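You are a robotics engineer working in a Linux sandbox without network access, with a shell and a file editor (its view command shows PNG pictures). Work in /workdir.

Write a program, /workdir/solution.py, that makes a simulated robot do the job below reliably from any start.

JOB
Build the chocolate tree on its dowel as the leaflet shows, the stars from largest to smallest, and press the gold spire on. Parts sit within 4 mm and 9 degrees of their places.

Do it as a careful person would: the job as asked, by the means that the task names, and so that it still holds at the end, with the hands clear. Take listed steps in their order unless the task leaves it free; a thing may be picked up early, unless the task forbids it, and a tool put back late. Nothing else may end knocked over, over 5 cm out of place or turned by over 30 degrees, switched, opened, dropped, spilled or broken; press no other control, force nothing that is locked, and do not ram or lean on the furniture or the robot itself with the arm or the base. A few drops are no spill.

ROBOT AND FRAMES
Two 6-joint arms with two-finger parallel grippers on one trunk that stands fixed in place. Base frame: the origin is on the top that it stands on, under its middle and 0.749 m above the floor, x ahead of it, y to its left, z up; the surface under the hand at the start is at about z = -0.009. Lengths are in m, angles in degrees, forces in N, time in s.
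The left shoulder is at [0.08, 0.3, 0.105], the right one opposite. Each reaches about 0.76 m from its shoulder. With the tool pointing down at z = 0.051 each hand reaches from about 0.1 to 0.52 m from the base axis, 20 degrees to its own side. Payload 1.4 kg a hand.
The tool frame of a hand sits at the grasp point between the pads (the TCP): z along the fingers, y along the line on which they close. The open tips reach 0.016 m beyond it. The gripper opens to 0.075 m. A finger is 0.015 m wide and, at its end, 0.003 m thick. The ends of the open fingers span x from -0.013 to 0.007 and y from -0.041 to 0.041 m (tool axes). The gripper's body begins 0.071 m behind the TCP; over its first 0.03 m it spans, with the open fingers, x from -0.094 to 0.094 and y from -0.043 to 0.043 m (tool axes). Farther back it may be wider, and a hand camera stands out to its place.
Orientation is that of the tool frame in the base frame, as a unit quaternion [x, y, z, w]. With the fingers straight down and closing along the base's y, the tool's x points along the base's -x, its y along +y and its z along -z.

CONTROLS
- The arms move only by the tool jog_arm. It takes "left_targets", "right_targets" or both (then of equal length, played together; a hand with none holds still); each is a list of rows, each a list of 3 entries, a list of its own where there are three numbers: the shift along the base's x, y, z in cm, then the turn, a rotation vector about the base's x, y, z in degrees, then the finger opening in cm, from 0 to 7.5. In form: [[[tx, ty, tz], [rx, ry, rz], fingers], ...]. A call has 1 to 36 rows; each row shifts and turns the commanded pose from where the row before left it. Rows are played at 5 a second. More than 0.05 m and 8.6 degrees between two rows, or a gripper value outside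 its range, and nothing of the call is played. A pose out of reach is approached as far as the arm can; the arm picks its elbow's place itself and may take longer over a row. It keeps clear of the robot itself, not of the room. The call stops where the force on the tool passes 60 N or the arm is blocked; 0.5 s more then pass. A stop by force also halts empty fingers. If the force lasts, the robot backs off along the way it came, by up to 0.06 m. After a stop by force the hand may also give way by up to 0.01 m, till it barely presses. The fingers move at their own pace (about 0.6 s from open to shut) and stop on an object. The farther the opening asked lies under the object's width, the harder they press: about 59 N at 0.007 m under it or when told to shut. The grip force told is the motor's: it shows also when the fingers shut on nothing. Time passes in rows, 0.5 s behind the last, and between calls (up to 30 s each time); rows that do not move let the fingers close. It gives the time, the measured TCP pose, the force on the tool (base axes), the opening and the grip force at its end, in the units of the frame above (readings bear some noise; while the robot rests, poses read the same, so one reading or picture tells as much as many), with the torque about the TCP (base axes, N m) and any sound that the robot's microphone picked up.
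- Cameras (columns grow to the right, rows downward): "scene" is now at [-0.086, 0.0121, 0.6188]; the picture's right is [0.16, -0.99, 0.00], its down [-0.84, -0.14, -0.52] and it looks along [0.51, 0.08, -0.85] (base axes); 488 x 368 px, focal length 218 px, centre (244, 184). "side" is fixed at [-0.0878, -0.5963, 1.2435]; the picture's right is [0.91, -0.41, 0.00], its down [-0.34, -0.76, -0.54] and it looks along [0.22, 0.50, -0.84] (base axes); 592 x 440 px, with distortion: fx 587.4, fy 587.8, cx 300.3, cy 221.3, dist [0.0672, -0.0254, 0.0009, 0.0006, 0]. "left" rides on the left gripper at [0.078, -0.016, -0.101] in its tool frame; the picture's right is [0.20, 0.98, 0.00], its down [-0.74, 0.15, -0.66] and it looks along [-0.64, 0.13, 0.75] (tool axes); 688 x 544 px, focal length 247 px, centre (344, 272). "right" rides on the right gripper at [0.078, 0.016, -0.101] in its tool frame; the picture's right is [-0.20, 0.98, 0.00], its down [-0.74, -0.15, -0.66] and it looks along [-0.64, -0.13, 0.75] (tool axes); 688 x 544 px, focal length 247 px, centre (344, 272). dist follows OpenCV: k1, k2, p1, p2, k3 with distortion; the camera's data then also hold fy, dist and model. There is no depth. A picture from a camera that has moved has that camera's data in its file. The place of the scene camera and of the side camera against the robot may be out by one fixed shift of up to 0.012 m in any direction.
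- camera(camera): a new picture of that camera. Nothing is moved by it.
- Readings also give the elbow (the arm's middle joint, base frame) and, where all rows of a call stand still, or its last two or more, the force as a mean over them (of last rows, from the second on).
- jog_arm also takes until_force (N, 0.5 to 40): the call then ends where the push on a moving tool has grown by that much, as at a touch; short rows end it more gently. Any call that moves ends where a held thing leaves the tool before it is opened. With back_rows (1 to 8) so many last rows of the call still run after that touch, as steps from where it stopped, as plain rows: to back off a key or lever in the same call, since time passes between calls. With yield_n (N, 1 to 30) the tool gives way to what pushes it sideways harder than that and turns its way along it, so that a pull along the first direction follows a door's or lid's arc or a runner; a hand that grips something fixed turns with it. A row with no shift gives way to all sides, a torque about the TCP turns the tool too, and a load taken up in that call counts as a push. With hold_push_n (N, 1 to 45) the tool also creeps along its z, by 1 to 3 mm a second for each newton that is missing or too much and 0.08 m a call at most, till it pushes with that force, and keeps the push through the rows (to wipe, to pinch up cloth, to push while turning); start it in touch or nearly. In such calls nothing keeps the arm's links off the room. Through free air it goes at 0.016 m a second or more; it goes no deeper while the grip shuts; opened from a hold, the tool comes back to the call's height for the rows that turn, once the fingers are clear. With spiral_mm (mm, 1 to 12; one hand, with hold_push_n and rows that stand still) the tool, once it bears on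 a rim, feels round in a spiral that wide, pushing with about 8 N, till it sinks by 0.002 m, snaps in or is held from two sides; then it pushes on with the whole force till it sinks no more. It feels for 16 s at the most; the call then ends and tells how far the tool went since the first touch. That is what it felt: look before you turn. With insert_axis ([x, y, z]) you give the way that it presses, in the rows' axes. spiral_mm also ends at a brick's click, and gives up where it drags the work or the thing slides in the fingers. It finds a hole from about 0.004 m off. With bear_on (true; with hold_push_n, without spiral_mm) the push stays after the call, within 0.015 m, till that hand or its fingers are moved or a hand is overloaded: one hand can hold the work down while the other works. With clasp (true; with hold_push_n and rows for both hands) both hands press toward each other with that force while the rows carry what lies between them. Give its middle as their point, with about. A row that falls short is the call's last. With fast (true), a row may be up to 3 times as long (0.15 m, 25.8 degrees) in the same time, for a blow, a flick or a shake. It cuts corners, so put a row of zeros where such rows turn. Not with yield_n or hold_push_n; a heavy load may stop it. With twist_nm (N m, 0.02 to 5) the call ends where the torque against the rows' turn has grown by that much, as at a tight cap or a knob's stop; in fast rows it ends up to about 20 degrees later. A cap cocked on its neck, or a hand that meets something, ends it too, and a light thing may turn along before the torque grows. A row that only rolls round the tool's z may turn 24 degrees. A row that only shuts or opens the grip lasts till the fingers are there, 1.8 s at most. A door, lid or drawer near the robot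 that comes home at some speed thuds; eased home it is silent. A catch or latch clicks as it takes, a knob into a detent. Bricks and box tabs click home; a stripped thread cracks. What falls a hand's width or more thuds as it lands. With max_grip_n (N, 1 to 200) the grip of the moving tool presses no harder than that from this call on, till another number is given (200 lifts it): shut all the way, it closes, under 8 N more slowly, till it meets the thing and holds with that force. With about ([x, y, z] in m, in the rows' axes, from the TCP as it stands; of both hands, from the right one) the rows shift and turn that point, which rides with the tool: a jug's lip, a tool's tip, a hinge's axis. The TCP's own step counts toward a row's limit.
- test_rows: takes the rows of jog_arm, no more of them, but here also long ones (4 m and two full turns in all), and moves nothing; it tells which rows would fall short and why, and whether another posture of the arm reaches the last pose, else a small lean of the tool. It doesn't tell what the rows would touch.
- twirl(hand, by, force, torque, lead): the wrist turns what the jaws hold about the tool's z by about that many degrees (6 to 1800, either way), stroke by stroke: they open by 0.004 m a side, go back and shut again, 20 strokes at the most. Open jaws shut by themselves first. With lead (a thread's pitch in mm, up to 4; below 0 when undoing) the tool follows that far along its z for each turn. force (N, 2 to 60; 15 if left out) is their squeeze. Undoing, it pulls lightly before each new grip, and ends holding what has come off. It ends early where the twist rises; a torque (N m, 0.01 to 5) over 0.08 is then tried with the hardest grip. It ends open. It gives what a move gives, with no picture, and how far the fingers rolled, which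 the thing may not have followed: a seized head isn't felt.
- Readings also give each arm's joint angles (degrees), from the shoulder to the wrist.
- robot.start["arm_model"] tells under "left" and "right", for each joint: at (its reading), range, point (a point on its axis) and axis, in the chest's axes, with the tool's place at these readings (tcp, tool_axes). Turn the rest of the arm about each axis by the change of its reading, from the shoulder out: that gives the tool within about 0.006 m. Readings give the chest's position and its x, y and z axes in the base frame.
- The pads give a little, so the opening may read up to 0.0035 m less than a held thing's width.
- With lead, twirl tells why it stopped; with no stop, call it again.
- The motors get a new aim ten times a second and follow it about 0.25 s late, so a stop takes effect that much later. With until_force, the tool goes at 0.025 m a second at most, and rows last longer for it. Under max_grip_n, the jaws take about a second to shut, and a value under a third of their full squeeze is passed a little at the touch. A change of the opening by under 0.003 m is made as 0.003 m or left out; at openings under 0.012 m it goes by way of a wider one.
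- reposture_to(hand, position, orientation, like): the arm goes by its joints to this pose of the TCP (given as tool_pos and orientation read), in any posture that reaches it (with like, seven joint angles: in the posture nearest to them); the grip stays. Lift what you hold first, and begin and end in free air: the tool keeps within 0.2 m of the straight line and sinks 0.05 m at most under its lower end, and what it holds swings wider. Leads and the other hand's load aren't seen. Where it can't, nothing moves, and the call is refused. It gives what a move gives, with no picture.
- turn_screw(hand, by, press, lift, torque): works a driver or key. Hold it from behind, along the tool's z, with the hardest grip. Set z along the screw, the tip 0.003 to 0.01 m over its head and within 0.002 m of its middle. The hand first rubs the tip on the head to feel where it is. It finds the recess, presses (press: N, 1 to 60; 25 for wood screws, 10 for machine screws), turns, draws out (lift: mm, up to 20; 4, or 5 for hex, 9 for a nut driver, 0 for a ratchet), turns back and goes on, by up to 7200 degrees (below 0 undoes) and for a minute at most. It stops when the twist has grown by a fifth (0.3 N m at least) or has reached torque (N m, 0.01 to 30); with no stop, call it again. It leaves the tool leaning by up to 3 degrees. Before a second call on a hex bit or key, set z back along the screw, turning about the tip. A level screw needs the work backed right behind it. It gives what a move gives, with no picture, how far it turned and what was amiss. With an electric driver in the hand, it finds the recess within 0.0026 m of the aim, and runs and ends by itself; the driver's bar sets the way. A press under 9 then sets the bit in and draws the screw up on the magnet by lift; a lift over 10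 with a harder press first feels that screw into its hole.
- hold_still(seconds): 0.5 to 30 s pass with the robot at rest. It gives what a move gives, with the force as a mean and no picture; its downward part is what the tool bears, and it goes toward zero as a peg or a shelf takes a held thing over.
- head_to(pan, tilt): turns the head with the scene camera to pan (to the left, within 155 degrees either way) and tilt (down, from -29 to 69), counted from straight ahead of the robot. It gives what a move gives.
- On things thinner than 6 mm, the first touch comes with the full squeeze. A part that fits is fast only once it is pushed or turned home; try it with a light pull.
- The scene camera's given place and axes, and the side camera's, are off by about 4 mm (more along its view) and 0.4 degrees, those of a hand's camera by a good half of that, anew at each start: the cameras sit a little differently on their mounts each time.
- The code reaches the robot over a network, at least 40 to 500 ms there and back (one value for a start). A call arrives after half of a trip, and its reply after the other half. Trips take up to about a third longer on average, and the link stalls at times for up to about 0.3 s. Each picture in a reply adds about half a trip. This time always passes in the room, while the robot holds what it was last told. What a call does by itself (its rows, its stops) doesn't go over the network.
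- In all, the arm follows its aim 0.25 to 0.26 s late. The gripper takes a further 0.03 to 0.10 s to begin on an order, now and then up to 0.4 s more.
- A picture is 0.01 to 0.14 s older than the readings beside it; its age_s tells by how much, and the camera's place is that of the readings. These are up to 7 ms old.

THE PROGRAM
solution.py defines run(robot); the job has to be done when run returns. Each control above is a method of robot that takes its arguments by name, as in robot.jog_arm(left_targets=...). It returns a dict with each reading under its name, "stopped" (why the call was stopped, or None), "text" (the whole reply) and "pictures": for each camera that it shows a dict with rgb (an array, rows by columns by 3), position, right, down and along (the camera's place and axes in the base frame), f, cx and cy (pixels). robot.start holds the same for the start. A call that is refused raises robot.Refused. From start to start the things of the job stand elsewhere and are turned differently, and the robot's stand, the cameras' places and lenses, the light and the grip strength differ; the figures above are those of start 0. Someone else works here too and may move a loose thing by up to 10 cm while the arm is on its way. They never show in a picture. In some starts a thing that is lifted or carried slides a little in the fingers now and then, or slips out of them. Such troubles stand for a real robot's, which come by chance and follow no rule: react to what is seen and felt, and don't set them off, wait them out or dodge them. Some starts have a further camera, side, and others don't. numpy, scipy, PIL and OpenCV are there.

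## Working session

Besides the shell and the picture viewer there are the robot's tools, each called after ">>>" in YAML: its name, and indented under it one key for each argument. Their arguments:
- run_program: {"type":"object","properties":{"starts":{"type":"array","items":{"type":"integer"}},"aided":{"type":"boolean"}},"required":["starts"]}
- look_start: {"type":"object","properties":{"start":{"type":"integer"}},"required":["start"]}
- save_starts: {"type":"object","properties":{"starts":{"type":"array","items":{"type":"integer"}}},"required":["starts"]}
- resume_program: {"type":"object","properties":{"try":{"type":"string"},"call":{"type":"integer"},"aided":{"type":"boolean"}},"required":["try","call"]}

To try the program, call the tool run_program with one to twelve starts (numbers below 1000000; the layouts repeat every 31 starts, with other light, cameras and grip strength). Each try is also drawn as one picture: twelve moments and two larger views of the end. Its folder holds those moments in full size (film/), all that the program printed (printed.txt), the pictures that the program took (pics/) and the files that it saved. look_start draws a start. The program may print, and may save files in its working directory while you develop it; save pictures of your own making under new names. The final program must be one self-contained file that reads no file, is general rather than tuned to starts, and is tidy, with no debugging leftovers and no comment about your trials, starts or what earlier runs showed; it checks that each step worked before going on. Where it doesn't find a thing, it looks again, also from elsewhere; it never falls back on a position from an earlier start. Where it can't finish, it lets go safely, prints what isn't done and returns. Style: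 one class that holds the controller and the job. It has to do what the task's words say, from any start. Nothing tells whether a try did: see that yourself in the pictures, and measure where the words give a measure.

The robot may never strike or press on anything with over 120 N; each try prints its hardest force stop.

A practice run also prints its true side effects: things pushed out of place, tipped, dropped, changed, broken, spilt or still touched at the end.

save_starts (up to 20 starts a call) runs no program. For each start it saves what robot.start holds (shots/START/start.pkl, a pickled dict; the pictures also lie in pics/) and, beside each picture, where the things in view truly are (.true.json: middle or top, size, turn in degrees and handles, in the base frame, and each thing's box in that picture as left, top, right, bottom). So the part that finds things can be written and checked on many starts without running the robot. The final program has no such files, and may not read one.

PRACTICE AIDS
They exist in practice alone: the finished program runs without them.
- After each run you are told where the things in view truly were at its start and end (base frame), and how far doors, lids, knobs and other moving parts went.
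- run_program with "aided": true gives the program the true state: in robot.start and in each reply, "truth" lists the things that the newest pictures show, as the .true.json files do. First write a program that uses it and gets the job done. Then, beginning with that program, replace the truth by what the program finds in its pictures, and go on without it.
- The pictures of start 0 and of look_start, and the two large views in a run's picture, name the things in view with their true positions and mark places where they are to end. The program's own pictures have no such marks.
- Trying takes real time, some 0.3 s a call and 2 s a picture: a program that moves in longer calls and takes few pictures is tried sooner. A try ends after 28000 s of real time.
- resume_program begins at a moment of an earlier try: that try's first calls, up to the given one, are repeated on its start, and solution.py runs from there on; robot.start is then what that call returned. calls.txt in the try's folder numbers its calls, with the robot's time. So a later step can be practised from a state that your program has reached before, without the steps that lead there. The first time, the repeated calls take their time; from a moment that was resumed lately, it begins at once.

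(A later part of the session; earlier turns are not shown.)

```bash
cd /workdir && cat dev/mk.sh && wc -l src/* && cat src/a_head.py
```

```text
#!/bin/sh
cd /workdir; cat src/*.py > solution.py; [ "$1" = final ] || cat dev/tail.py >> solution.py; python -m py_compile solution.py && wc -l solution.py
  625 src/a_head.py
  435 src/b_mind.py
  331 src/c_move.py
  163 src/d_plan.py
  385 src/e_job.py
 1939 total
"""Builds the chocolate tree on its dowel and presses the spire on.

One Kalman filter holds the errors of both arms and of the cameras together with the pose of
every thing. It is fed by fitting the outlines of the things to the edges in each picture.
Lengths are in m and angles in radians, unless a name or a comment says otherwise.
"""
from functools import lru_cache
from itertools import islice, product
from types import SimpleNamespace as Record

import cv2
import numpy as np
from scipy import ndimage
from scipy.sparse.csgraph import dijkstra
from scipy.spatial import ConvexHull
from scipy.spatial.transform import Rotation

MM = 1e-3
DEG = np.pi / 180
UP = np.array([0.0, 0.0, 1.0])

# The parts, as the leaflet orders them. A star is given by the radii of its tips and notches.
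STARS = {"star 1": (66, 28.8), "star 2": (58, 26.8), "star 3": (50, 24.8),
         "star 4": (43, 22.8), "star 5": (36, 20.8), "star 6": (29, 18.8)}
ORDER = ["trunk", "star 1", "ring", "star 2", "ring", "star 3", "ring", "star 4", "ring",
         "star 5", "ring", "star 6", "spire"]
FOOT_TOP = 24 * MM
DOWEL_TOP = 206 * MM

# The arms: joint ranges, joint stiffness in N m / rad and the TCP as seen from the wrist.
JOINT_LOW = np.array([-148, -88, 2, -88, 2, -118]) * DEG
JOINT_HIGH = np.array([173, 118, 175, 88, 178, 118]) * DEG
STIFFNESS = np.array([370.0, 370.0, 400.0, 17.0, 17.0, 17.0])
UPPER_ARM, FOREARM, WRIST_LINK, ELBOW_BEND = 0.264, 0.25224, 0.0741, 13.76 * DEG
WRIST_TO_TCP = np.array([0.044, 0.0, 0.1663])
MAX_GAP = 75 * MM
FLAT = np.array([6.3, 7.5, -30]) * MM  # a point on the flat back of a shut finger

# How the job is done.
HOVER = 50 * MM       # over the table, before a part is taken or put down
APPROACH = 25 * MM    # over the dowel, before a part is threaded
DETOUR = 3.0          # the cost of putting a part down on the way to take it anew
CREEP = np.array([0.4 * MM, 0.15 * MM, 0.4 * MM, 0.3 * DEG, 0.8 * DEG, 0.3 * DEG])  # of a part in the fingers
GENTLE = 8            # a grip, in N, that soft chocolate stands
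FIRM = 25             # a grip, in N, that holds a star level
PAD_GIVE = 0.055 * MM  # for each newton of grip
PRESS = 76.0          # the hardest push that is asked of an arm, in N; it gives about 0.7 of it


# ---------------------------------------------------------------- poses

def vec(x, y, z):
    return np.stack(np.broadcast_arrays(x, y, z), -1).astype(float)


def norm(v):
    return np.linalg.norm(v, axis=-1)


def frame(place=(0, 0, 0), axes=np.eye(3)):
    """Homogeneous poses; like all helpers here it takes one item or a batch."""
    place = np.asarray(place, float)
    pose = np.zeros(np.broadcast_shapes(place.shape[:-1], axes.shape[:-2]) + (4, 4))
    pose[..., :3, :3], pose[..., :3, 3], pose[..., 3, 3] = axes, place, 1
    return pose


def turn(v):
    return Rotation.from_rotvec(np.reshape(v, (-1, 3))).as_matrix().reshape(np.shape(v) + (3,))


def turn_vector(axes):
    return Rotation.from_matrix(axes.reshape(-1, 3, 3)).as_rotvec().reshape(axes.shape[:-1])


def to_pose(step):
    return frame(step[..., :3], turn(step[..., 3:]))


def to_step(pose):
    return np.concatenate([pose[..., :3, 3], turn_vector(pose[..., :3, :3])], -1)


def inverse(pose):
    return np.linalg.inv(pose)


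def apply(pose, points):
    return points @ np.swapaxes(pose[..., :3, :3], -1, -2) + pose[..., None, :3, 3]


def moved(pose, by):
    return frame(pose[..., :3, 3] + by, pose[..., :3, :3])


def bearing(heading):
    return vec(np.cos(heading), np.sin(heading), 0)


def heading_of(v):
    return np.arctan2(v[..., 1], v[..., 0])


def wrap(angle, period=2 * np.pi):
    return (angle + period / 2) % period - period / 2


def attitude(heading, tilt):
    """Tool axes with a level grip line; tilt 0 points down, 90 degrees along the heading."""
    ahead, tilt = bearing(heading), np.asarray(tilt, float)[..., None]
    z = np.sin(tilt) * ahead - np.cos(tilt) * UP
    x = -np.cos(tilt) * ahead - np.sin(tilt) * UP
    return np.stack([x, np.cross(z, x), z], -1)


# ---------------------------------------------------------------- arm kinematics

def arm_base(side):
    return np.array([0.06, 0.3 * side, 0.105])


def arm_chain(side, q):
    """Points on the six joint axes, the axes and the tool pose; side is 1 on the left."""
    out = bearing(-side * q[..., 0])
    across = np.cross(UP, out)

    def link(pitch):
        return np.sin(pitch)[..., None] * out + np.cos(pitch)[..., None] * UP

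    pitch = q[..., 1:4].sum(-1)
    swing, roll = side * (q[..., 4:5] - np.pi / 2), -side * q[..., 5:6]
    shoulder = arm_base(side) + 0.02 * out
    elbow = shoulder + UPPER_ARM * link(q[..., 1])
    forearm = elbow + FOREARM * link(q[..., 1] + q[..., 2] - ELBOW_BEND)
    wrist = forearm + WRIST_LINK * link(pitch)
    z = np.cos(swing) * link(pitch) + np.sin(swing) * across
    hinge = link(pitch + np.pi / 2)
    x = np.cos(roll) * hinge + np.sin(roll) * np.cross(z, hinge)
    axes = np.stack([x, np.cross(z, x), z], -1)
    points = np.stack([shoulder - 0.02 * out, shoulder, elbow, forearm, wrist, wrist], -2)
    spins = np.stack([0 * out - side * UP, across, across, across, side * hinge, -side * z], -2)
    return points, spins, frame(wrist + axes @ WRIST_TO_TCP, axes)


def arm_joints(side, tool):
    """Joint angles for tool poses; a pose too far away gives a straight elbow, out of range."""
    wrist = tool[..., :3, 3] - tool[..., :3, :3] @ WRIST_TO_TCP - arm_base(side)
    heading = heading_of(wrist)
    out, x, z = bearing(heading), tool[..., :3, 0], tool[..., :3, 2]
    pitch = np.arctan2((z * out).sum(-1), z[..., 2]) % (2 * np.pi)
    r = norm(wrist[..., :2]) - 0.02 - WRIST_LINK * np.sin(pitch)
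    h = wrist[..., 2] - WRIST_LINK * np.cos(pitch)
    cosine = (r * r + h * h - UPPER_ARM ** 2 - FOREARM ** 2) / (2 * UPPER_ARM * FOREARM)
    bend = np.arccos(np.clip(cosine, -1, 1))
    lift = np.arctan2(r, h) - np.arctan2(FOREARM * np.sin(bend), UPPER_ARM + FOREARM * np.cos(bend))
    swing = np.arcsin(np.clip((z * np.cross(UP, out)).sum(-1), -1, 1))
    hinge = np.cos(pitch)[..., None] * out - np.sin(pitch)[..., None] * UP
    roll = np.arctan2((x * np.cross(z, hinge)).sum(-1), (x * hinge).sum(-1))
    return np.stack([-side * heading, lift, bend + ELBOW_BEND, pitch - lift - bend - ELBOW_BEND,
                     np.pi / 2 + side * swing, -side * roll], -1)


def joint_room(q):
    """How far joint angles are from the ends of their ranges and from a stretched elbow."""
    return np.minimum(np.minimum(q - JOINT_LOW, JOINT_HIGH - q).min(-1),
                      (q[..., 2] - ELBOW_BEND - 12 * DEG) / 2)


def joint_distance(a, b):
    """About how far the hand moves from one set of joint angles to another."""
    return norm((a - b) * [0.4, 0.4, 0.3, 0.22, 0.16, 0.1])


def press_lead(side, q):
    """How far the joints' aims must lead their angles for a finger's flat to push down with 1 N."""
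    points, spins, tool = arm_chain(side, q)
    return (np.cross(apply(tool, FLAT[None]) - points, -UP) * spins).sum(-1) / STIFFNESS


def base_distance(places):
    return np.min([norm((places - arm_base(side))[..., :2]) for side in (1, -1)], 0)


def prospect(places):
    """From 0 to 1: how well places on the table lie in the arms' reach, and so may hold a part."""
    margins = np.array([0.76 - base_distance(places), 0.7 - abs(places[..., 1]), 3 * places[..., 0] + 0.12])
    return np.clip(margins / 0.17, 0, 1).prod(0)


def weight_torques(side, q):
    points, spins, tool = arm_chain(side, q)
    middles = (points[..., 1:5, :] + points[..., 2:, :]) / 2
    hand = apply(tool, np.array([[-0.035, 0.0, -0.085]]))
    masses = np.concatenate([middles[..., :1, :], middles, hand], -2)
    weights = 9.81 * np.triu(np.tile([0, 1.2, 1.2, 0.4, 0.35, 0.8], (6, 1)))
    levers = weights @ masses - weights.sum(1)[:, None] * points
    return (np.cross(levers, -UP) * spins).sum(-1)


# ---------------------------------------------------------------- shapes

def convex(points):
    points = np.reshape(points, (-1, 3))
    planes = np.unique(ConvexHull(points).equations.round(6), axis=0)
    centre = (points.min(0) + points.max(0)) / 2
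    return Record(planes=planes, centre=centre, radius=norm(points - centre).max())


def box(xs, ys, zs):
    return convex(np.array([(x, y, z) for x in xs for y in ys for z in zs]) * MM)


def solid(edges, pieces, flanks=None, shine=0.0):
    """A shape; shine is the share of its outline that reflections are expected to spoil."""
    edges = np.vstack(edges)
    return Record(edges=edges, pieces=pieces, flanks=flanks, shine=shine,
                  radius=norm(edges[:, :2]).max(), height=edges[:, 2].max())


def edge_line(a, b, face, other, spacing, sharp=True):
    """Samples of a straight edge: place, run, the normals of its two faces, and sharpness."""
    count = max(1, round(norm(b - a) / spacing))
    places = a + np.outer((np.arange(count) + 0.5) / count, b - a)
    return np.c_[places, np.tile(np.r_[(b - a) / count, face, other, sharp], (count, 1))]


def lathe(profile, cuts, shine=0.0, spacing=0.7 * MM):
    """A turned shape from (radius, height) corners in mm; cuts part it into convex pieces."""
    profile = np.array(profile, float) * MM
    runs = np.diff(profile, axis=0)
    normals = runs[:, ::-1] * [1, -1] / norm(runs)[:, None]
    edges = []
    for (r, z), a, b in zip(profile[1:], normals, normals[1:]):
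        count = int(np.clip(2 * np.pi * r / spacing, 8, 240))
        out = bearing(np.arange(count) * 2 * np.pi / count)
        edges.append(np.c_[r * out + z * UP, np.cross(UP, out) * 2 * np.pi * r / count,
                           a[0] * out + a[1] * UP, b[0] * out + b[1] * UP,
                           np.full(count, a @ b < 0.6)])
    flanks = [edge_line(vec(a[0], 0, a[1]), vec(b[0], 0, b[1]), vec(n[0], 0, n[1]), UP, spacing)
              for a, b, n in zip(profile, profile[1:], normals) if n[0] > 0.1]
    around = bearing(np.arange(16) * np.pi / 8)
    pieces = [convex([r * around + z * UP for r, z in profile[a:b + 1]]) for a, b in cuts]
    return solid(edges, pieces, np.vstack(flanks), shine)


def bead(radius, height):
    return lathe([(4.5, 1), (4.5, 0), (radius, 0), (radius, height), (4.5, height), (4.5, height - 1)],
                 [(2, 3)])


def star(tip, notch):
    point = np.array([[tip, -2.3, 0], [tip, 2.3, 0], [notch * 0.866, notch * 0.5, 0]]) * MM
    corners = np.vstack([point @ turn(UP * k * np.pi / 3).T for k in range(6)])
    nexts = np.roll(corners, -1, 0)
    faces = np.cross(nexts - corners, UP) / norm(nexts - corners)[:, None]
    top = 12 * MM * UP
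    edges = [bead(14, 12).edges]
    edges[0] = edges[0][norm(edges[0][:, :2]) < 5 * MM]
    for lift, flat in ((0 * top, -UP), (top, UP)):
        edges += [edge_line(a + lift, b + lift, n, flat, MM) for a, b, n in zip(corners, nexts, faces)]
    edges += [edge_line(a, a + top, n, m, MM, False)
              for a, n, m in zip(corners, faces, np.roll(faces, 1, 0))]
    bars = [corners[(np.array([-1, 0, 1, 2, 8, 9, 10, 11]) + 3 * k) % 18] for k in range(3)]
    return solid(edges, [convex([bar, bar + top]) for bar in bars])


def squashed(shape, across, share):
    """A flat shape that has lost a share of its width across a direction."""
    scale = np.eye(3) - share * np.outer(across, across)
    pieces = [Record(planes=np.c_[p.planes[:, :3] @ inverse(scale), p.planes[:, 3]], centre=p.centre, radius=p.radius)
              for p in shape.pieces]
    return solid([np.c_[shape.edges[:, :3] @ scale, shape.edges[:, 3:6] @ scale, shape.edges[:, 6:]]], pieces)


def leaflet(lean=27 * DEG):
    """A leaning A3 card with its boldest print; it looks along -y from the middle of its lower edge."""
    rise, face = vec(0, np.sin(lean), np.cos(lean)), vec(0, -np.cos(lean), np.sin(lean))
    strokes = [[(-210, 297), (210, 297), (210, 0), (-210, 0), (-210, 297)],
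               [(-20, 14), (2, 80), (24, 14), (-20, 14)], [(-190, 184), (200, 184)], [(-190, 97), (60, 97)],
               (136, 46) + 34 * bearing(np.linspace(0, 2 * np.pi, 17))[:, :2]]
    strokes = [np.array([vec(u, 0, 0) + h * rise for u, h in stroke]) * MM for stroke in strokes]
    edges = [edge_line(a, b, face, face, 4 * MM) for line in strokes for a, b in zip(line, line[1:])]
    body = convex(np.r_[strokes[0], vec([-0.21, 0.21], 0.195, 0)])
    return solid(edges, [body])


@lru_cache(64)
def gripper(gap_mm):
    """The fingers' outline as the hand camera sees it, the hand's solids, and balls that fill it."""
    rim = np.array([(6.3, 19.3, -40.7), (6.2, 7.6, -12.5), (6.3, 2.7, 14.8), (5.8, 0.1, 14.2),
                    (-4.4, 0, 14.4), (-17.3, 0.1, 0.3), (-53.3, 2.6, -39.2)])
    sections = [(14.8, -4.5, 2.7), (-12.5, -29, 7.6), (-41, -55, 19.5), (-71, -90, 26)]
    finger = ([(x, 1.2, 13, 2.5) for x in (-3, 4)] + [(x, 2, 6, 3) for x in (-9, -3, 3.5)]
              + [(x, 3, -3, 4.5) for x in (-16, -7, 2)] + [(x, 4, -14, 6.5) for x in (-24, -12, 0)]
              + [(x, 6, -27, 9) for x in (-34, -18, -2)] + [(x, 9, -42, 12) for x in (-46, -25, -4)]
              + [(x, 11, -58, 14) for x in (-60, -32, -6)])
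    balls = [(x, y, -86, 19) for x in (-78, -44, -10) for y in (-32, 0, 32)]
    balls += [(-44, 0, -115, 34), (-44, 0, -145, 36), (5, 0, -115, 22), (45, 0, -115, 22)]
    balls += [(x, y, z, 13) for x, z in ((83, -106), (91, -115)) for y in (-26, -9, 9, 26)]
    pieces = [box((-94, 8), (-50, 50), (-105, -66)), box((-76, -12), (-32, 32), (-200, -100))]
    edges, facing = [], vec(0.6, 0, -0.8)
    for side in (1, -1):
        def place(points):
            return (np.array(points, float) + [0, gap_mm / 2, 0]) * [1, side, 1] * MM

        edges += [edge_line(a, b, facing, facing, MM) for a, b in zip(place(rim), place(rim)[1:])]
        rings = [place([(x, y, z) for x in (back, 6.3) for y in (0, thick)]) for z, back, thick in sections]
        pieces += [convex(pair) for pair in zip(rings, rings[1:])]
        balls += [(x, side * (y + gap_mm / 2), z, r) for x, y, z, r in finger]
    return Record(edges=edges, pieces=pieces, balls=np.array(balls) * MM)


SHAPES = {name: star(*radii) for name, radii in STARS.items()}
SHAPES["trunk"] = bead(18.8, 26)
SHAPES["ring"] = bead(14, 14)
SHAPES["leaflet"] = leaflet()
SHAPES["foot"] = lathe([(1, 0), (75, 0), (75, 21), (72, 24), (4, 24), (4, 203), (2.5, 206), (0.1, 206)],
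                       [(1, 3), (4, 6)])
SHAPES["spire"] = lathe([(5.2, 1), (5.2, 0), (11.9, 0), (11.9, 18.8), (9, 21), (9, 24), (11, 26.4), (12.3, 29.2),
                         (13, 32.2), (12.8, 35.3), (12, 38.3), (10.5, 41), (8.4, 43.2), (5.8, 44.9), (1.4, 68),
                         (0.1, 68)], [(2, 4), (5, 13), (13, 14)], shine=0.15)


def shape_edges(shape, eye):
    """The edges of a shape that face an eye: places, runs, and the outward side of silhouettes."""
    place, run, a, b = (shape.edges[:, i:i + 3] for i in (0, 3, 6, 9))
    front_a, front_b = (((eye - place) * n).sum(1) > 0 for n in (a, b))
    rim = front_a != front_b
    keep = rim | (front_a & (shape.edges[:, 12] > 0))
    found = [np.c_[place, run, (a + b) * rim[:, None]][keep]]
    if shape.flanks is not None:
        r, z, dr, dz, nr, nz = shape.flanks[:, [0, 2, 3, 5, 6, 8]].T[..., None]
        cosine = ((r - nz / nr * (eye[2] - z)) / max(norm(eye[:2]), MM))[:, 0]
        for side in (1, -1):
            out = bearing(heading_of(eye) + side * np.arccos(np.clip(cosine, -1, 1)))
            found.append(np.c_[r * out + z * UP, dr * out + dz * UP, nr * out + nz * UP][abs(cosine) < 1])
    found = np.vstack(found)
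    return found[:, :3], found[:, 3:6], found[:, 6:]


def passes_within(points, eye, centres, radii):
    """For each point and ball, whether the ray from the point to the eye meets the ball."""
    rays, centres = points - eye, centres - eye
    along, length = rays @ centres.T, (rays * rays).sum(1)[:, None]
    t = np.clip(along / length, 0, 1)
    return (centres * centres).sum(1) - 2 * t * along + t * t * length < radii ** 2


def screened(pieces, points, eye, grow):
    """Whether convex pieces, grown by a margin, stand between points and the eye."""
    near = passes_within(points, eye, np.array([p.centre for p in pieces]),
                         np.array([p.radius + 2 * grow for p in pieces]))
    hit = np.zeros(len(points), bool)
    for k in np.flatnonzero(near.any(0)):
        normals, offsets = pieces[k].planes[:, :3], pieces[k].planes[:, 3] - grow
        a, b = points[near[:, k]] @ normals.T + offsets, normals @ eye + offsets
        t = a / (a - b + 1e-12)
        enter = np.where(a > 0, np.where(b > 0, 2, t), 0).max(1)
        hit[near[:, k]] |= enter < np.where(b > 0, t, 1).min(1)
    return hit


# ---------------------------------------------------------------- pictures

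def picture_pose(picture):
    axes = np.c_[picture["right"], picture["down"], picture["along"]]
    return frame(picture["position"], Rotation.from_matrix(axes).as_matrix())


def pixels(view, points):
    return points[..., :2] / np.maximum(points[..., 2:], MM) * view.focal + view.centre


def in_picture(view, uv, border=3):
    return ((uv > border) & (uv < view.size - 1 - border)).all(-1)


def sample(image, uv):
    uv = np.asarray(uv, np.float32)
    return cv2.remap(image, uv[..., 0], uv[..., 1], cv2.INTER_LINEAR)


def edge_field(image, full):
    """The doubled direction of the colour gradient, of unit length from a contrast of full on."""
    gx, gy = cv2.Sobel(image, -1, 1, 0, scale=0.125), cv2.Sobel(image, -1, 0, 1, scale=0.125)
    xx, xy, yy = (gx * gx).sum(2), (gx * gy).sum(2), (gy * gy).sum(2)
    power = xx + yy + 1e-6
    return np.dstack([xx - yy, 2 * xy]) * (np.minimum(np.sqrt(power) / full, 1) / power)[..., None]


def agreement(field, uv, normals):
    """From -1 to 1: how well the picture's edges at uv run across the normals."""
    doubled = np.c_[normals[:, 0] ** 2 - normals[:, 1] ** 2, 2 * normals[:, 0] * normals[:, 1]]
    return (sample(field, uv) * doubled).sum(-1)


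def nearest_edges(view, uv, normals, reach):
    """Along each normal, the way to the best edge, its contrast, and +1 if it gets brighter."""
    ts = np.arange(-reach - 1, reach + 1.01, 0.5)
    line = uv[:, None] + normals[:, None] * ts[:, None]
    beside = (normals[:, ::-1] * [1, -1])[:, None]
    colours = sum(sample(view.image, line + k * beside) for k in (-0.8, 0, 0.8)) / 3
    change = colours[:, 2:] - colours[:, :-2]
    slope, ts = norm(change), ts[1:-1]
    peak = (slope[:, 1:-1] >= slope[:, 2:]) & (slope[:, 1:-1] > slope[:, :-2])
    merit = peak * np.sqrt(slope[:, 1:-1]) * np.exp(-0.8 * (ts[1:-1] / reach) ** 2)
    i, j = np.arange(len(uv)), merit.argmax(1) + 1
    a, b, c = slope[i, j - 1], slope[i, j], slope[i, j + 1]
    way = ts[j] + 0.25 * np.clip((a - c) / np.minimum(a - 2 * b + c, -1e-6), -2, 2)
    return way, b * (merit.max(1) > 0), np.tanh(change[i, j].sum(-1) / 60)


def trace(view, shape, pose, hidden=None, spacing=2.5):
    """The visible outline of a shape posed in the camera's frame, a sample every few pixels."""
    eye = inverse(pose)[:3, 3]
    place, run, outward = shape_edges(shape, eye)
    seen = apply(pose, place)
    uv = pixels(view, seen)
    along = pixels(view, apply(pose, place + run)) - uv
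    length = norm(along) * (in_picture(view, uv) & (seen[:, 2] > 0.02))
    spacing = max(spacing, length.sum() * spacing / 1000)
    keep = np.flatnonzero(np.diff(np.floor(np.cumsum(length) / spacing), prepend=0) > 0)
    if shape.pieces:
        keep = keep[~screened(shape.pieces, place[keep], eye, -0.25 * MM)]
    total = len(keep)
    if hidden and total:
        keep = keep[~hidden(seen[keep])]
    place, seen = place[keep], seen[keep]
    normals = along[keep, ::-1] * [1, -1] / length[keep, None]
    pull = np.c_[normals, -(normals * seen[:, :2]).sum(1) / seen[:, 2]] * view.focal / seen[:, 2:]
    pull = pull @ pose[:3, :3]
    outward = np.sign((pull * outward[keep]).sum(1))
    weight = np.where(outward == 0, 0.4, np.where(place[:, 2] < 1e-6, 0.6, 1.0))
    return Record(place=place, uv=uv[keep], normals=normals, outward=outward, weight=weight,
                  slopes=np.c_[pull, np.cross(place, pull)], shown=len(keep) / max(total, 1))


def sweep(view, outline, pose, spread, rng, most=8000):
    """The step from a pose, within its spread, that lays an outline best on the picture's edges."""
    values, vectors = np.linalg.eigh(spread)
    root = vectors * np.sqrt(np.maximum(values, 0))
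    _, sizes, ways = np.linalg.svd(outline.slopes @ root / len(outline.uv) ** 0.5, full_matrices=False)
    ways, sizes = ways[sizes > 0.5] @ root.T, sizes[sizes > 0.5]
    if not len(sizes):
        return np.zeros(6)
    some = slice(None, None, len(outline.uv) // 70 + 1)
    weight = outline.weight[some] / outline.weight[some].sum()
    count = int(min(most, np.prod(1 + 4 * sizes)))
    tries = rng.uniform(-3.3, 3.3, (count, len(sizes)))
    tries[0] = 0
    for field, scatter in ((view.wide_field, 2.0), (view.field, 0.8), (view.field, None)):
        uv = pixels(view, apply(pose @ to_pose(tries @ ways), outline.place[some]))
        score = agreement(field, uv, outline.normals[some]) @ weight - 0.006 * (tries ** 2).sum(1)
        best = tries[np.argsort(-score)[:max(4, count // 100)]]
        if scatter:
            near = np.repeat(best, 15, 0)
            tries = np.vstack([best, near + rng.normal(size=near.shape) * np.minimum(scatter / sizes, 0.7)])
    return best[0] @ ways


def fit_outline(view, shape, pose, spread, step, hidden=None):
    """Refines a step from a pose on the edges; gives what they tell of it, and how well they fit."""
    for reach in (3.5, 2.5, 2.0, 1.5):
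        outline = trace(view, shape, pose @ to_pose(step), hidden)
        if len(outline.uv) < 8:
            return None
        way, contrast, brighter = nearest_edges(view, outline.uv, outline.normals, reach)
        found = outline.uv + outline.normals * way[:, None]
        clean = np.clip(agreement(view.fine_field, found[None], outline.normals)[0] / 0.7, 0, 1)
        # Light blooms into the dark. What is left of such errors is shared by all the edges.
        way = way + 0.22 * brighter + 0.1 * outline.outward
        shared = np.c_[0.12 * outline.normals, 0.15 * outline.outward, 0.2 * brighter]
        slopes, target, miss = np.c_[outline.slopes, shared], way + outline.slopes @ step, way
        for scale in (0.8 * reach, 0.5 * reach, 0.4 * reach):
            weight = outline.weight * clean * np.minimum(contrast / 10, 1) / (1 + (miss / scale) ** 2) ** 2
            weighted = slopes.T * weight / 0.5 ** 2
            both, pulls = weighted @ slopes, weighted @ target
            loose = np.linalg.inv(both[6:, 6:] + np.eye(4))
            info = both[:6, :6] - both[:6, 6:] @ loose @ both[6:, :6]
            pull = pulls[:6] - both[:6, 6:] @ loose @ pulls[6:]
            lever = np.linalg.solve(np.eye(6) + info @ spread, pull)
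            step = spread @ lever
            miss = target - slopes @ np.r_[step, loose @ (pulls[6:] - both[6:, :6] @ step)]
    quality = np.average(clean * (contrast > 0) * np.exp(-(miss / 0.9) ** 4), weights=outline.weight ** 1.5)
    return Record(step=step, info=info, pull=pull, surprise=lever @ step, quality=quality + shape.shine,
                  outline=outline, miss=miss, weight=weight)


def rank_poses(view, shape, poses, eye):
    """How well a shape, seen as from an eye in its frame, lies on a picture's edges at many poses."""
    place, run, _ = shape_edges(shape, eye)
    length = np.cumsum(norm(run) * ~screened(shape.pieces, place, eye, -0.25 * MM))
    some = np.searchsorted(length, (np.arange(100) + 0.5) / 100 * length[-1])
    scores = []
    for batch in np.array_split(poses, len(poses) // 4000 + 1):
        uv = pixels(view, apply(batch, place[some]))
        u, v = np.moveaxis(pixels(view, apply(batch, place[some] + run[some])) - uv, -1, 0)
        doubled = np.stack([v * v - u * u, -2 * u * v], -1) / (u * u + v * v + 1e-9)[..., None]
        scores.append((sample(view.wide_field, uv) * doubled).sum(-1).mean(-1))
    return np.concatenate(scores)


def tint_map(view, uv, valid):
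    """For a grid on the table: how much lighter, redder and yellower each cell is than the top."""
    logs = np.log(sample(view.image, uv) + 8)
    sparse, known = logs[::8, ::8], valid[::8, ::8]
    sparse = np.where(known[..., None], sparse, np.median(sparse[known], 0))
    plain = cv2.resize(ndimage.median_filter(sparse, (15, 15, 1)), valid.shape[::-1])
    r, g, b = np.moveaxis(logs - plain, -1, 0)
    return np.dstack([(r + g + b) / 3, r - g, g - b])


def blobs(tint, valid):
    """The middles (row, column) and inner radii, in cells, of patches that aren't bare table."""
    light, red, yellow = np.moveaxis(cv2.GaussianBlur(tint, (0, 0), 1.0), -1, 0)
    warm = red + yellow
    found = []
    for mask in (yellow - red > 0.3, (light < -0.3) | (warm > 0.2), (warm > 0.07) & (light > -0.2),
                 (light > 0.13) & (warm > 0.02)):
        mask = cv2.morphologyEx((mask & valid).astype(np.uint8), cv2.MORPH_CLOSE, np.ones((3, 3)))
        mask = ndimage.binary_fill_holes(mask).astype(np.uint8)
        depth = cv2.GaussianBlur(cv2.distanceTransform(mask, cv2.DIST_L2, 5), (0, 0), 1.0)
        peaks = np.argwhere((depth > 2.8) & (depth >= ndimage.maximum_filter(depth, 9)) & valid)
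        for cell in sorted(map(tuple, peaks), key=lambda c: -depth[c]):
            if all(np.hypot(*np.subtract(cell, c)) > max(4, r) for c, r in found):
                found.append((cell, depth[cell]))
    return found


# ---------------------------------------------------------------- grips

def lying(name, place, yaw):
    """The pose of a thing on the table, by the place under its middle."""
    if name != "spire":
        return frame(place, turn(np.multiply.outer(yaw, UP)))
    axes = turn(np.multiply.outer(yaw, UP)) @ turn(vec(0, 88 * DEG, 0))
    return frame(place + 13 * MM * UP - 34 * MM * axes[..., 2], axes)


def middle(name, pose):
    return apply(pose, UP[None] * SHAPES[name].height / 2)[..., 0, :]


def yaw_of(name, pose):
    return heading_of(pose[..., :3, 2 if name == "spire" else 0])


def grip_width(name):
    """A star is held by two neighbouring tips, so that the hand stays clear of the dowel."""
    if name in STARS:
        return (STARS[name][0] + 4) * MM
    return 23.8 * MM if name == "spire" else 2 * SHAPES[name].radius


def open_width(name):
    return min(grip_width(name) + 12 * MM, MAX_GAP)


def grip_headings(name, pose):
    if name in STARS:
        return yaw_of(name, pose) + np.arange(30, 360, 60) * DEG
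    if name == "spire":
        return yaw_of(name, pose) + np.add.outer([0, 180], np.arange(-45, 46, 11.25)).ravel() * DEG
    return np.arange(0, 360, 15) * DEG


def grip_pose(name, pose, floor, heading, tilt):
    """The tool pose that takes a thing with the fingertips just above the floor it lies on."""
    centre, lead = pose[:3, 3], (10 * np.sin(tilt) - np.cos(tilt)) * MM
    if name in STARS:
        lead = lead + (0.866 * STARS[name][0] - 0.7) * MM
        heading = heading + wrap(yaw_of(name, pose) + 30 * DEG - heading, 60 * DEG)
    elif name == "spire":
        centre = centre + 10 * MM * pose[:3, 2]
        if pose[2, 2] < 0.5:
            skew = wrap(yaw_of(name, pose) - heading, np.pi)
            heading = heading + skew * (abs(skew) < 8 * DEG)
    height = floor + (7 * abs(np.sin(tilt)) + 16 * np.cos(tilt) + (0.3 if name in STARS else 1.5)) * MM
    place = centre * [1, 1, 0] - np.expand_dims(lead, -1) * bearing(heading) + np.multiply.outer(height, UP)
    return frame(place, attitude(heading, tilt))


def upright_tilt(held):
    """The tilt of the tool at which a held part stands upright."""
    return np.arctan2(-held[0, 2], -held[2, 2])


def upright_pose(held, place, heading, yaw=None):
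    """The tool pose that stands a held part upright on a place, a star at a yaw if one is given."""
    axes = attitude(heading, upright_tilt(held))
    axes = turn(np.cross(axes @ held[:3, 2], UP)) @ axes
    if yaw is not None:
        axes = turn(np.multiply.outer(wrap(yaw - heading_of(axes @ held[:3, 0]), 60 * DEG), UP)) @ axes
    return frame(place - axes @ held[:3, 3], axes)


def resting_pose(name, held, spot, heading):
    """The tool pose that lays a held part on a spot of the table."""
    if name != "spire":
        return upright_pose(held, spot, heading)
    x, _, z = held[:3, 2]
    axes = attitude(heading, np.arctan(-z / x) - np.sign(x) * 2 * DEG)
    return frame(spot + 13 * MM * UP - axes @ middle(name, held), axes)


def headroom(held):
    """How much dowel may stand above a held part's underside before it meets the gripper's body."""
    (x, _, z), (sine, _, cosine) = held[:3, 3], -held[:3, 2]
    way = (z + 66 * MM) / max(cosine, 0.01)
    passes = (x - way * sine + 94 * MM) * cosine < -6 * MM
    return DOWEL_TOP if passes or cosine < 0.1 else way - 4 * MM * abs(sine) / cosine


def pressing_pose(place, heading):
    """The tool pose that has the flat of a finger level on a place."""
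    axes = attitude(heading, 90 * DEG)
    return frame(place - axes @ FLAT, axes)


def eased(count):
    return (1 - np.cos(np.arange(1, count + 1) * np.pi / count)) / 2


def looseness(shift, yaw, lift=0.2 * MM, tilt=0.2 * DEG):
    return np.array([shift, shift, lift, tilt, tilt, yaw])
```

```bash
cd /workdir && cat src/e_job.py
```

```text
    # ------------------------------------------------------------ the steps of the job

    def confirm(self, arm, thing):
        """Looks at a thing from where the arm is; raises if it isn't there."""
        if id(thing) not in self.look(arm).fits:
            if thing.holder is self.table:
                thing.misses += 1
                self.inspect(arm, thing, 2)
            raise RuntimeError(f"the {thing.name} isn't where it was")

    def confirm_tree(self, planned, *viewers):
        """Looks at the tree and gives the views; raises if it isn't seen on the place that was planned with."""
        views = [self.look(arm) for arm in viewers if arm]
        if not any(id(thing) in view.fits for view in views for thing in [self.foot] + self.stack):
            self.foot.misses += 1
        if self.foot.misses or norm(self.dowel(0) - planned) > 15 * MM:
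            raise RuntimeError("the tree isn't where it was")
        return views

    def grasp(self, arm, part):
        """Shuts the fingers on a part; tells whether they found it as wide as it is."""
        self.fingers(arm, 0, max_grip_n=GENTLE)
        for _ in range(4):
            gap = arm.gap
            self.fingers(arm, 0)
            if gap - arm.gap < 0.5 * MM:
                break
        return -8 * MM < arm.gap - grip_width(part.name) < (9 if part.name == "spire" else 3) * MM

    def tighten(self, arm, star):
        """A star juts out and needs a firm grip, which is built up for as long as the chocolate doesn't give."""

        def width():
            return arm.gap + PAD_GIVE * self.reply[arm.name + "_gripper_force"]

        whole, force = width(), GENTLE + 2
        while force < self.firmness * (1 + star.droops / 4):
            self.fingers(arm, 0, max_grip_n=1.07 * force)
            if whole - width() > 0.55 * MM:
                self.fingers(arm, 0, max_grip_n=force)
                star.shape = squashed(star.shape, self.held_pose(star)[1, :3], 1 - width() / whole)
                self.firmness = min(self.firmness, 0.95 * force)
                break
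            force *= 1.07
        arm.held_gap = arm.gap

    def take_over(self, arm, part, held):
        """Notes a part as held; the fingers have centred it, and may have turned it if it lay askew."""
        skew = abs(held[1, 2])
        held[1, 3] = 0
        arm.load, arm.held_gap = part, arm.gap
        self.assign(part, arm, held, [MM, 0.5 * MM, MM, DEG + skew / 3, 1.5 * DEG, DEG + skew / 2])

    def take(self, part, way):
        """Brings the fingers down round a part and shuts them."""
        arm, name = way.arm, part.name

        def goal(lift):
            return grip_pose(name, self.pose(part), self.floor(part) + lift, way.heading, way.tilt)

        arm.opening = way.opening
        self.travel(arm, goal(way.hover))
        planned = goal(0)
        self.confirm(arm, part)
        room = self.clearance(arm, self.solve(arm, goal(0))[None], arm.opening, None, [part], False)[0]
        if norm(goal(0)[:3, 3] - planned[:3, 3]) > 15 * MM or room < 0:
            raise RuntimeError(f"things have moved round the {name}")
        above = (25 * MM if name == "spire" else part.shape.height) + 3 * MM
        self.glide(arm, goal(above))
        self.settle(arm, goal(above), MM)
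        self.confirm(arm, part)
        self.settle(arm, goal(above))
        self.glide(arm, goal(MM), 8 * MM)
        self.settle(arm, goal(0), 0.8 * MM, tries=3)
        held = inverse(self.tool(arm)) @ self.pose(part)
        if self.tool(arm)[2, 3] > goal(5 * MM)[2, 3] or not self.grasp(arm, part):
            self.fingers(arm, way.opening)
            self.glide(arm, goal(way.hover))
            self.loosen(part, self.leeway(part) / 2)
            raise self.snag(arm, arm.q, f"got no grip on the {name}")
        self.take_over(arm, part, held)

    def pick(self, part, way):
        """Takes a part up; a star that droops is set straight back, to be held more firmly."""
        arm = way.arm
        self.take(part, way)
        if part.name in STARS:
            self.tighten(arm, part)
        tool = self.rise(arm, way.hover)
        seen = id(part) in self.look(arm).fits
        if part.name in STARS and part.droops < 3 and not (seen and self.well_held(part)):
            part.droops += 1
            self.lay(arm, tool, part.rest)
            raise RuntimeError(f"the {part.name} drooped in the fingers")

    def well_held(self, part):
        """Whether a part in the fingers is still seen, and much as it was taken."""
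        slide = self.state[part.error.at]
        return part.misses < 2 and norm(slide[:3]) < 15 * MM and norm(slide[3:]) < 14 * DEG

    def put_down(self, arm, spots=()):
        """Lays the held part on the table, on one of some spots or else on the best that is free."""
        part, known, options = arm.load, {}, []

        def held():
            # The table turns a part that has swung in the fingers back to how it was taken.
            return self.held_pose(part) if self.well_held(part) else part.rest

        for spot in list(spots) + list(self.free_spots(part)[:60]):
            options.append((*self.relay(arm, part, held(), spot, known), spot))
            cost, heading, spot = min(options, key=lambda option: option[0])
            if cost < (20 if len(options) > 8 or len(options) == len(spots) else 0):
                break
        if cost == np.inf:
            raise RuntimeError(f"no spot is free for the {part.name}")

        def goal(lift):
            return resting_pose(part.name, held(), spot + (self.level() + lift) * UP, heading)

        self.travel(arm, goal(HOVER + 1.3 * part.shape.radius * (not self.well_held(part))))
        self.loosen(part, CREEP)
        self.look(arm)
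        if self.clearance(arm, self.solve(arm, goal(0))[None], open_width(part.name), part, (), False)[0] < 2 * MM:
            raise RuntimeError(f"the spot for the {part.name} isn't free")
        self.lay(arm, goal(0.3 * MM), held())

    def lay(self, arm, tool, held):
        """Lowers the tool to a pose that has its load on the table, and leaves that there."""
        self.glide(arm, moved(tool, 5 * MM * UP))
        self.settle(arm, tool, MM, tries=3)
        part, pose, arm.load = arm.load, self.tool(arm) @ held, None
        self.assign(part, self.table, lying(part.name, middle(part.name, pose) * [1, 1, 0], yaw_of(part.name, pose)),
                    looseness(2 * MM, 3 * DEG * (part.name not in ("ring", "trunk"))))
        self.fingers(arm, open_width(part.name))
        self.glide(arm, moved(self.tool(arm), 0.6 * HOVER * UP))
        self.confirm(arm, part)

    def offset(self, part):
        """Where a held part's hole is, from the dowel's tip."""
        return self.pose(part)[:3, 3] - self.dowel(DOWEL_TOP)

    def thread(self, arm):
        """Sets the held part on the dowel, lowers it and lets it go."""
        part = arm.load
        _, first, last = self.threading(arm, part, self.held_pose(part))
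        entry = 4 * MM if part.name == "spire" else 7 * MM

        def goal(height):
            held = self.held_pose(part)
            tool = upright_pose(held, self.dowel(height), last, self.due_yaw(part.name))
            twist = np.interp(height, [self.lowest(part, held), DOWEL_TOP - entry], [0, first - last])
            return tool @ held @ frame(axes=turn(twist * UP)) @ inverse(held)

        def go(height, tolerance=0.5 * MM, tries=5):
            self.glide(arm, goal(height), 10 * MM, self.held_pose(part)[:3, 3])
            self.settle(arm, goal(height), tolerance, self.held_pose(part)[:3, 3], tries)

        planned, self.snapped = self.dowel(0), False
        self.travel(arm, goal(DOWEL_TOP + APPROACH))
        self.loosen(part, self.leeway(part))
        self.confirm_tree(planned, arm)
        if not self.well_held(part):
            raise RuntimeError(f"the {part.name} has slid in the fingers")
        mate = self.watch(arm)
        for _ in range(4):
            for _ in range(3):
                go(DOWEL_TOP + 4 * MM)
                self.loosen(part, CREEP)
                self.confirm_tree(planned, mate, arm)
                if norm(self.offset(part)[:2]) < 1.2 * MM:
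                    break
            self.settle(arm, goal(DOWEL_TOP + 4 * MM), 0.5 * MM, self.held_pose(part)[:3, 3])
            self.glide(arm, goal(DOWEL_TOP - entry), 4 * MM)
            if self.entered(part, arm, mate):
                break
            self.loosen(part, self.leeway(part) / 2)
        else:
            go(DOWEL_TOP + APPROACH, 3 * MM)
            part.misses += 2
            raise RuntimeError(f"the {part.name} didn't go onto the dowel")
        lowest = max(self.seat() + 1.5 * MM, self.lowest(part, self.held_pose(part)))
        now = DOWEL_TOP + self.offset(part)[2]
        for height in np.linspace(now, lowest, int(max(now - lowest, 0) / (30 * MM)) + 2)[1:]:
            go(height, 1.2 * MM, 2)
            if DOWEL_TOP + self.offset(part)[2] > height + 5 * MM:
                break
        self.leave_on_dowel(arm)

    def entered(self, part, *viewers):
        """Whether a held part is seen to have the dowel's tip in its hole; the spire's hole is a tight one."""
        self.loosen(part, 2 * CREEP)
        self.loosen(self.foot, looseness(0.7 * MM, 0, 0, 0))
        seen = [id(part) in self.look(arm).fits for arm in viewers if arm]
        *aside, height = self.offset(part)
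        return any(seen) and norm(aside) < 3 * MM and height < (-0.7 if part.name == "spire" else -3.5) * MM

    def seat_on_dowel(self, part, yaw, doubt):
        """Notes a part as lying on the others on the dowel."""
        loose = part.name == "spire"
        axes = turn((yaw - heading_of(self.pose(self.foot)[:3, 0])) * UP)
        self.assign(part, self.foot, frame((self.seat() + 2 * MM * loose) * UP, axes),
                    looseness(0.3 * MM, doubt, (0.3 + loose) * MM, (0.3 + loose) * DEG))
        self.stack.append(part)

    def leave_on_dowel(self, arm):
        part, arm.load = arm.load, None
        self.seat_on_dowel(part, heading_of(self.pose(part)[:3, 0]), 3 * DEG)
        self.fingers(arm, open_width(part.name))
        self.loosen(self.foot, looseness(1.5 * MM, DEG, 0, 0))
        self.withdraw(arm)
        if id(part) not in self.look(arm).fits:
            self.forget(self.stack.pop())

    def seek(self, part):
        """Looks for a part that was last seen at the dowel: on the tree, and else on the table."""
        for arm in sorted(self.arms.values(), key=lambda a: norm(self.tool(a)[:3, 3] - self.dowel(self.seat()))):
            if arm.opening == 0:
                self.fingers(arm, open_width(part.name))
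                self.withdraw(arm)
            self.seat_on_dowel(part, self.due_yaw(part.name) or 0, 10 * DEG)
            if self.inspect(arm, part):
                self.stray = None
                return
            self.forget(self.stack.pop())
            self.park(arm)
        if not self.search(lambda: part.holder, 5):
            raise RuntimeError(f"the {part.name} is seen neither on the tree nor on the table")

    def askew(self, part):
        due = self.due_yaw(part.name)
        return due is not None and abs(wrap(yaw_of(part.name, self.pose(part)) - due, 60 * DEG)) > 5 * DEG

    def true_up(self, star):
        """Takes the topmost star by two tips again and turns it to its yaw."""
        self.park_both()
        ways = self.grips(star, self.pose(star), 0.6 * HOVER)
        if not ways:
            raise RuntimeError(f"the {star.name} can't be reached on the tree")
        way = min(ways, key=lambda w: w.cost + ((w.tilt - 40 * DEG) / (20 * DEG)) ** 2 + self.rng.uniform(0, 0.3))
        self.take(star, way)
        held = self.held_pose(self.stack.pop())
        tool = upright_pose(held, self.dowel(self.seat() + 1.5 * MM), way.heading, self.due_yaw(star.name))
        try:
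            self.glide(way.arm, tool, 4 * MM, held[:3, 3])
            self.settle(way.arm, tool, 1.2 * MM, held[:3, 3], 2)
        finally:
            if way.arm.load:
                self.leave_on_dowel(way.arm)

    def withdraw(self, arm):
        """Takes open fingers away from the tree."""
        self.glide(arm, moved(self.tool(arm), 3 * MM * UP))
        tool = self.tool(arm)
        back = np.cross(UP, tool[:3, 1])
        ways = [way * back + rise * UP for way, rise in ((0.06, 0.05), (0.06, 0.02), (0.04, 0.02), (0.02, 0.05))]
        for shift in ways:
            q = self.solve(arm, moved(tool, shift))
            if joint_room(q) > 2 * DEG and self.clearance(arm, q[None], arm.opening, None, [self.foot])[0] > 3 * MM:
                return self.glide(arm, moved(tool, shift))

    def press(self):
        """Lays the flat of a finger on the spire's tip and bears down, ever harder, until it snaps on."""
        spire = self.stack[-1]
        self.park_both()

        def tip():
            return apply(self.pose(spire), spire.shape.height * UP[None])[0]

        def goal(lift):
            return pressing_pose(tip() + lift * UP, heading)

        planned, (arm, heading) = self.dowel(0), self.pressing(tip())
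        self.fingers(arm, 0, max_grip_n=40)
        self.travel(arm, goal(APPROACH))
        self.confirm_tree(planned, arm)
        self.glide(arm, goal(6 * MM), 8 * MM)
        self.settle(arm, goal(6 * MM), MM, FLAT)
        self.look(arm)
        self.settle(arm, goal(6 * MM), MM, FLAT)
        self.glide(arm, goal(0), 3 * MM)
        rest, lead = arm.aim, press_lead(arm.side, arm.q)
        try:
            for force in np.arange(4, PRESS + 1, 4):
                self.drive(arm, [rest + force * lead] * 2)
                if self.snapped or self.reply[arm.name + "_contact_force"][2] > 52:
                    break
        finally:
            self.drive(arm, arm.aim + np.outer(eased(10), rest - 5 * lead - arm.aim))
            self.glide(arm, goal(APPROACH))
        self.loosen(spire, looseness(0, 0, 2 * MM, DEG))
        self.loosen(self.foot, looseness(1.5 * MM, DEG, 0, 0))
        self.look(arm)

    def next_part(self, name):
        """The part of a kind that lies nearest to the tree, if one is known."""
        parts = [part for part in self.loose() if part.name == name]
        return min(parts, key=lambda t: norm(self.pose(t)[:3, 3] - self.dowel(0)), default=None)

    def add(self, name):
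        """One try at getting a part nearer to its place on the tree."""
        arm = next((arm for arm in self.arms.values() if arm.load), None)
        spots = []
        if arm is None:
            part = self.search(lambda: self.next_part(name))
            if part is None:
                # It may have been taken for another part, so all are made out afresh.
                for other in self.loose():
                    self.forget(other)
                raise RuntimeError(f"the {name} can't be found")
            self.park_both()
            way = self.plan(part)
            arm, spots = way.arm, way.spots
            self.pick(part, way)
        part = arm.load
        if spots or not self.well_held(part) or self.threading(arm, part, self.held_pose(part))[0] == np.inf:
            self.put_down(arm, spots)
        else:
            self.thread(arm)

    def get_bearings(self):
        """Finds the foot, calibrates both arms on it, and finds the parts."""
        self.overview(self.leaflet)
        self.overview(self.foot)
        self.territory.append(self.dowel(0))
        self.park_both()
        for arm in self.arms.values():
            for _ in range(10):
                if len(arm.views) < 6:
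                    self.survey(self.survey_options(arm))
            self.park(arm)
        self.search(lambda: len(self.known()) == len(self.things), 8)

    def attempt(self, step, *arguments):
        """Does a step; tells whether it went without trouble."""
        try:
            step(*arguments)
            return True
        except (RuntimeError, self.robot.Refused) as trouble:
            print(f"Trouble: {trouble}.")
            return False

    def advance(self, tries):
        """One more try at the next step of the job."""
        if self.foot.misses:
            self.park_both()
            self.overview(self.foot)
        if self.stray and self.stray.holder is None:
            return self.seek(self.stray)
        self.stray = None
        if self.stack and tries < 4 and self.askew(self.stack[-1]) and not any(a.load for a in self.arms.values()):
            self.true_up(self.stack[-1])
        elif len(self.stack) < len(ORDER):
            self.add(ORDER[len(self.stack)])
        else:
            self.press()

    def done(self):
        return len(self.stack) == len(ORDER) and self.snapped

    def finish(self):
        """Lays down what is still held, clears the hands and tells what is left to do."""
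        for arm in self.arms.values():
            for _ in range(3):
                if arm.load is not None:
                    self.attempt(self.put_down, arm)
            if len(arm.views):
                self.attempt(self.park, arm)
        if len(self.stack) < len(ORDER):
            print("Not done: these parts aren't on the tree:", ", ".join(ORDER[len(self.stack):]))
        elif not self.snapped:
            print("Not done: the spire is on the dowel, but hasn't snapped home.")

    def run(self):
        if any(self.attempt(self.get_bearings) for _ in range(3)):
            tries = height = 0
            while not self.done() and tries < 12:
                self.attempt(self.advance, tries)
                tries = 0 if len(self.stack) > height else tries + 1
                height = max(height, len(self.stack))
        self.finish()


def run(robot):
    ChocolateTree(robot).run()
```

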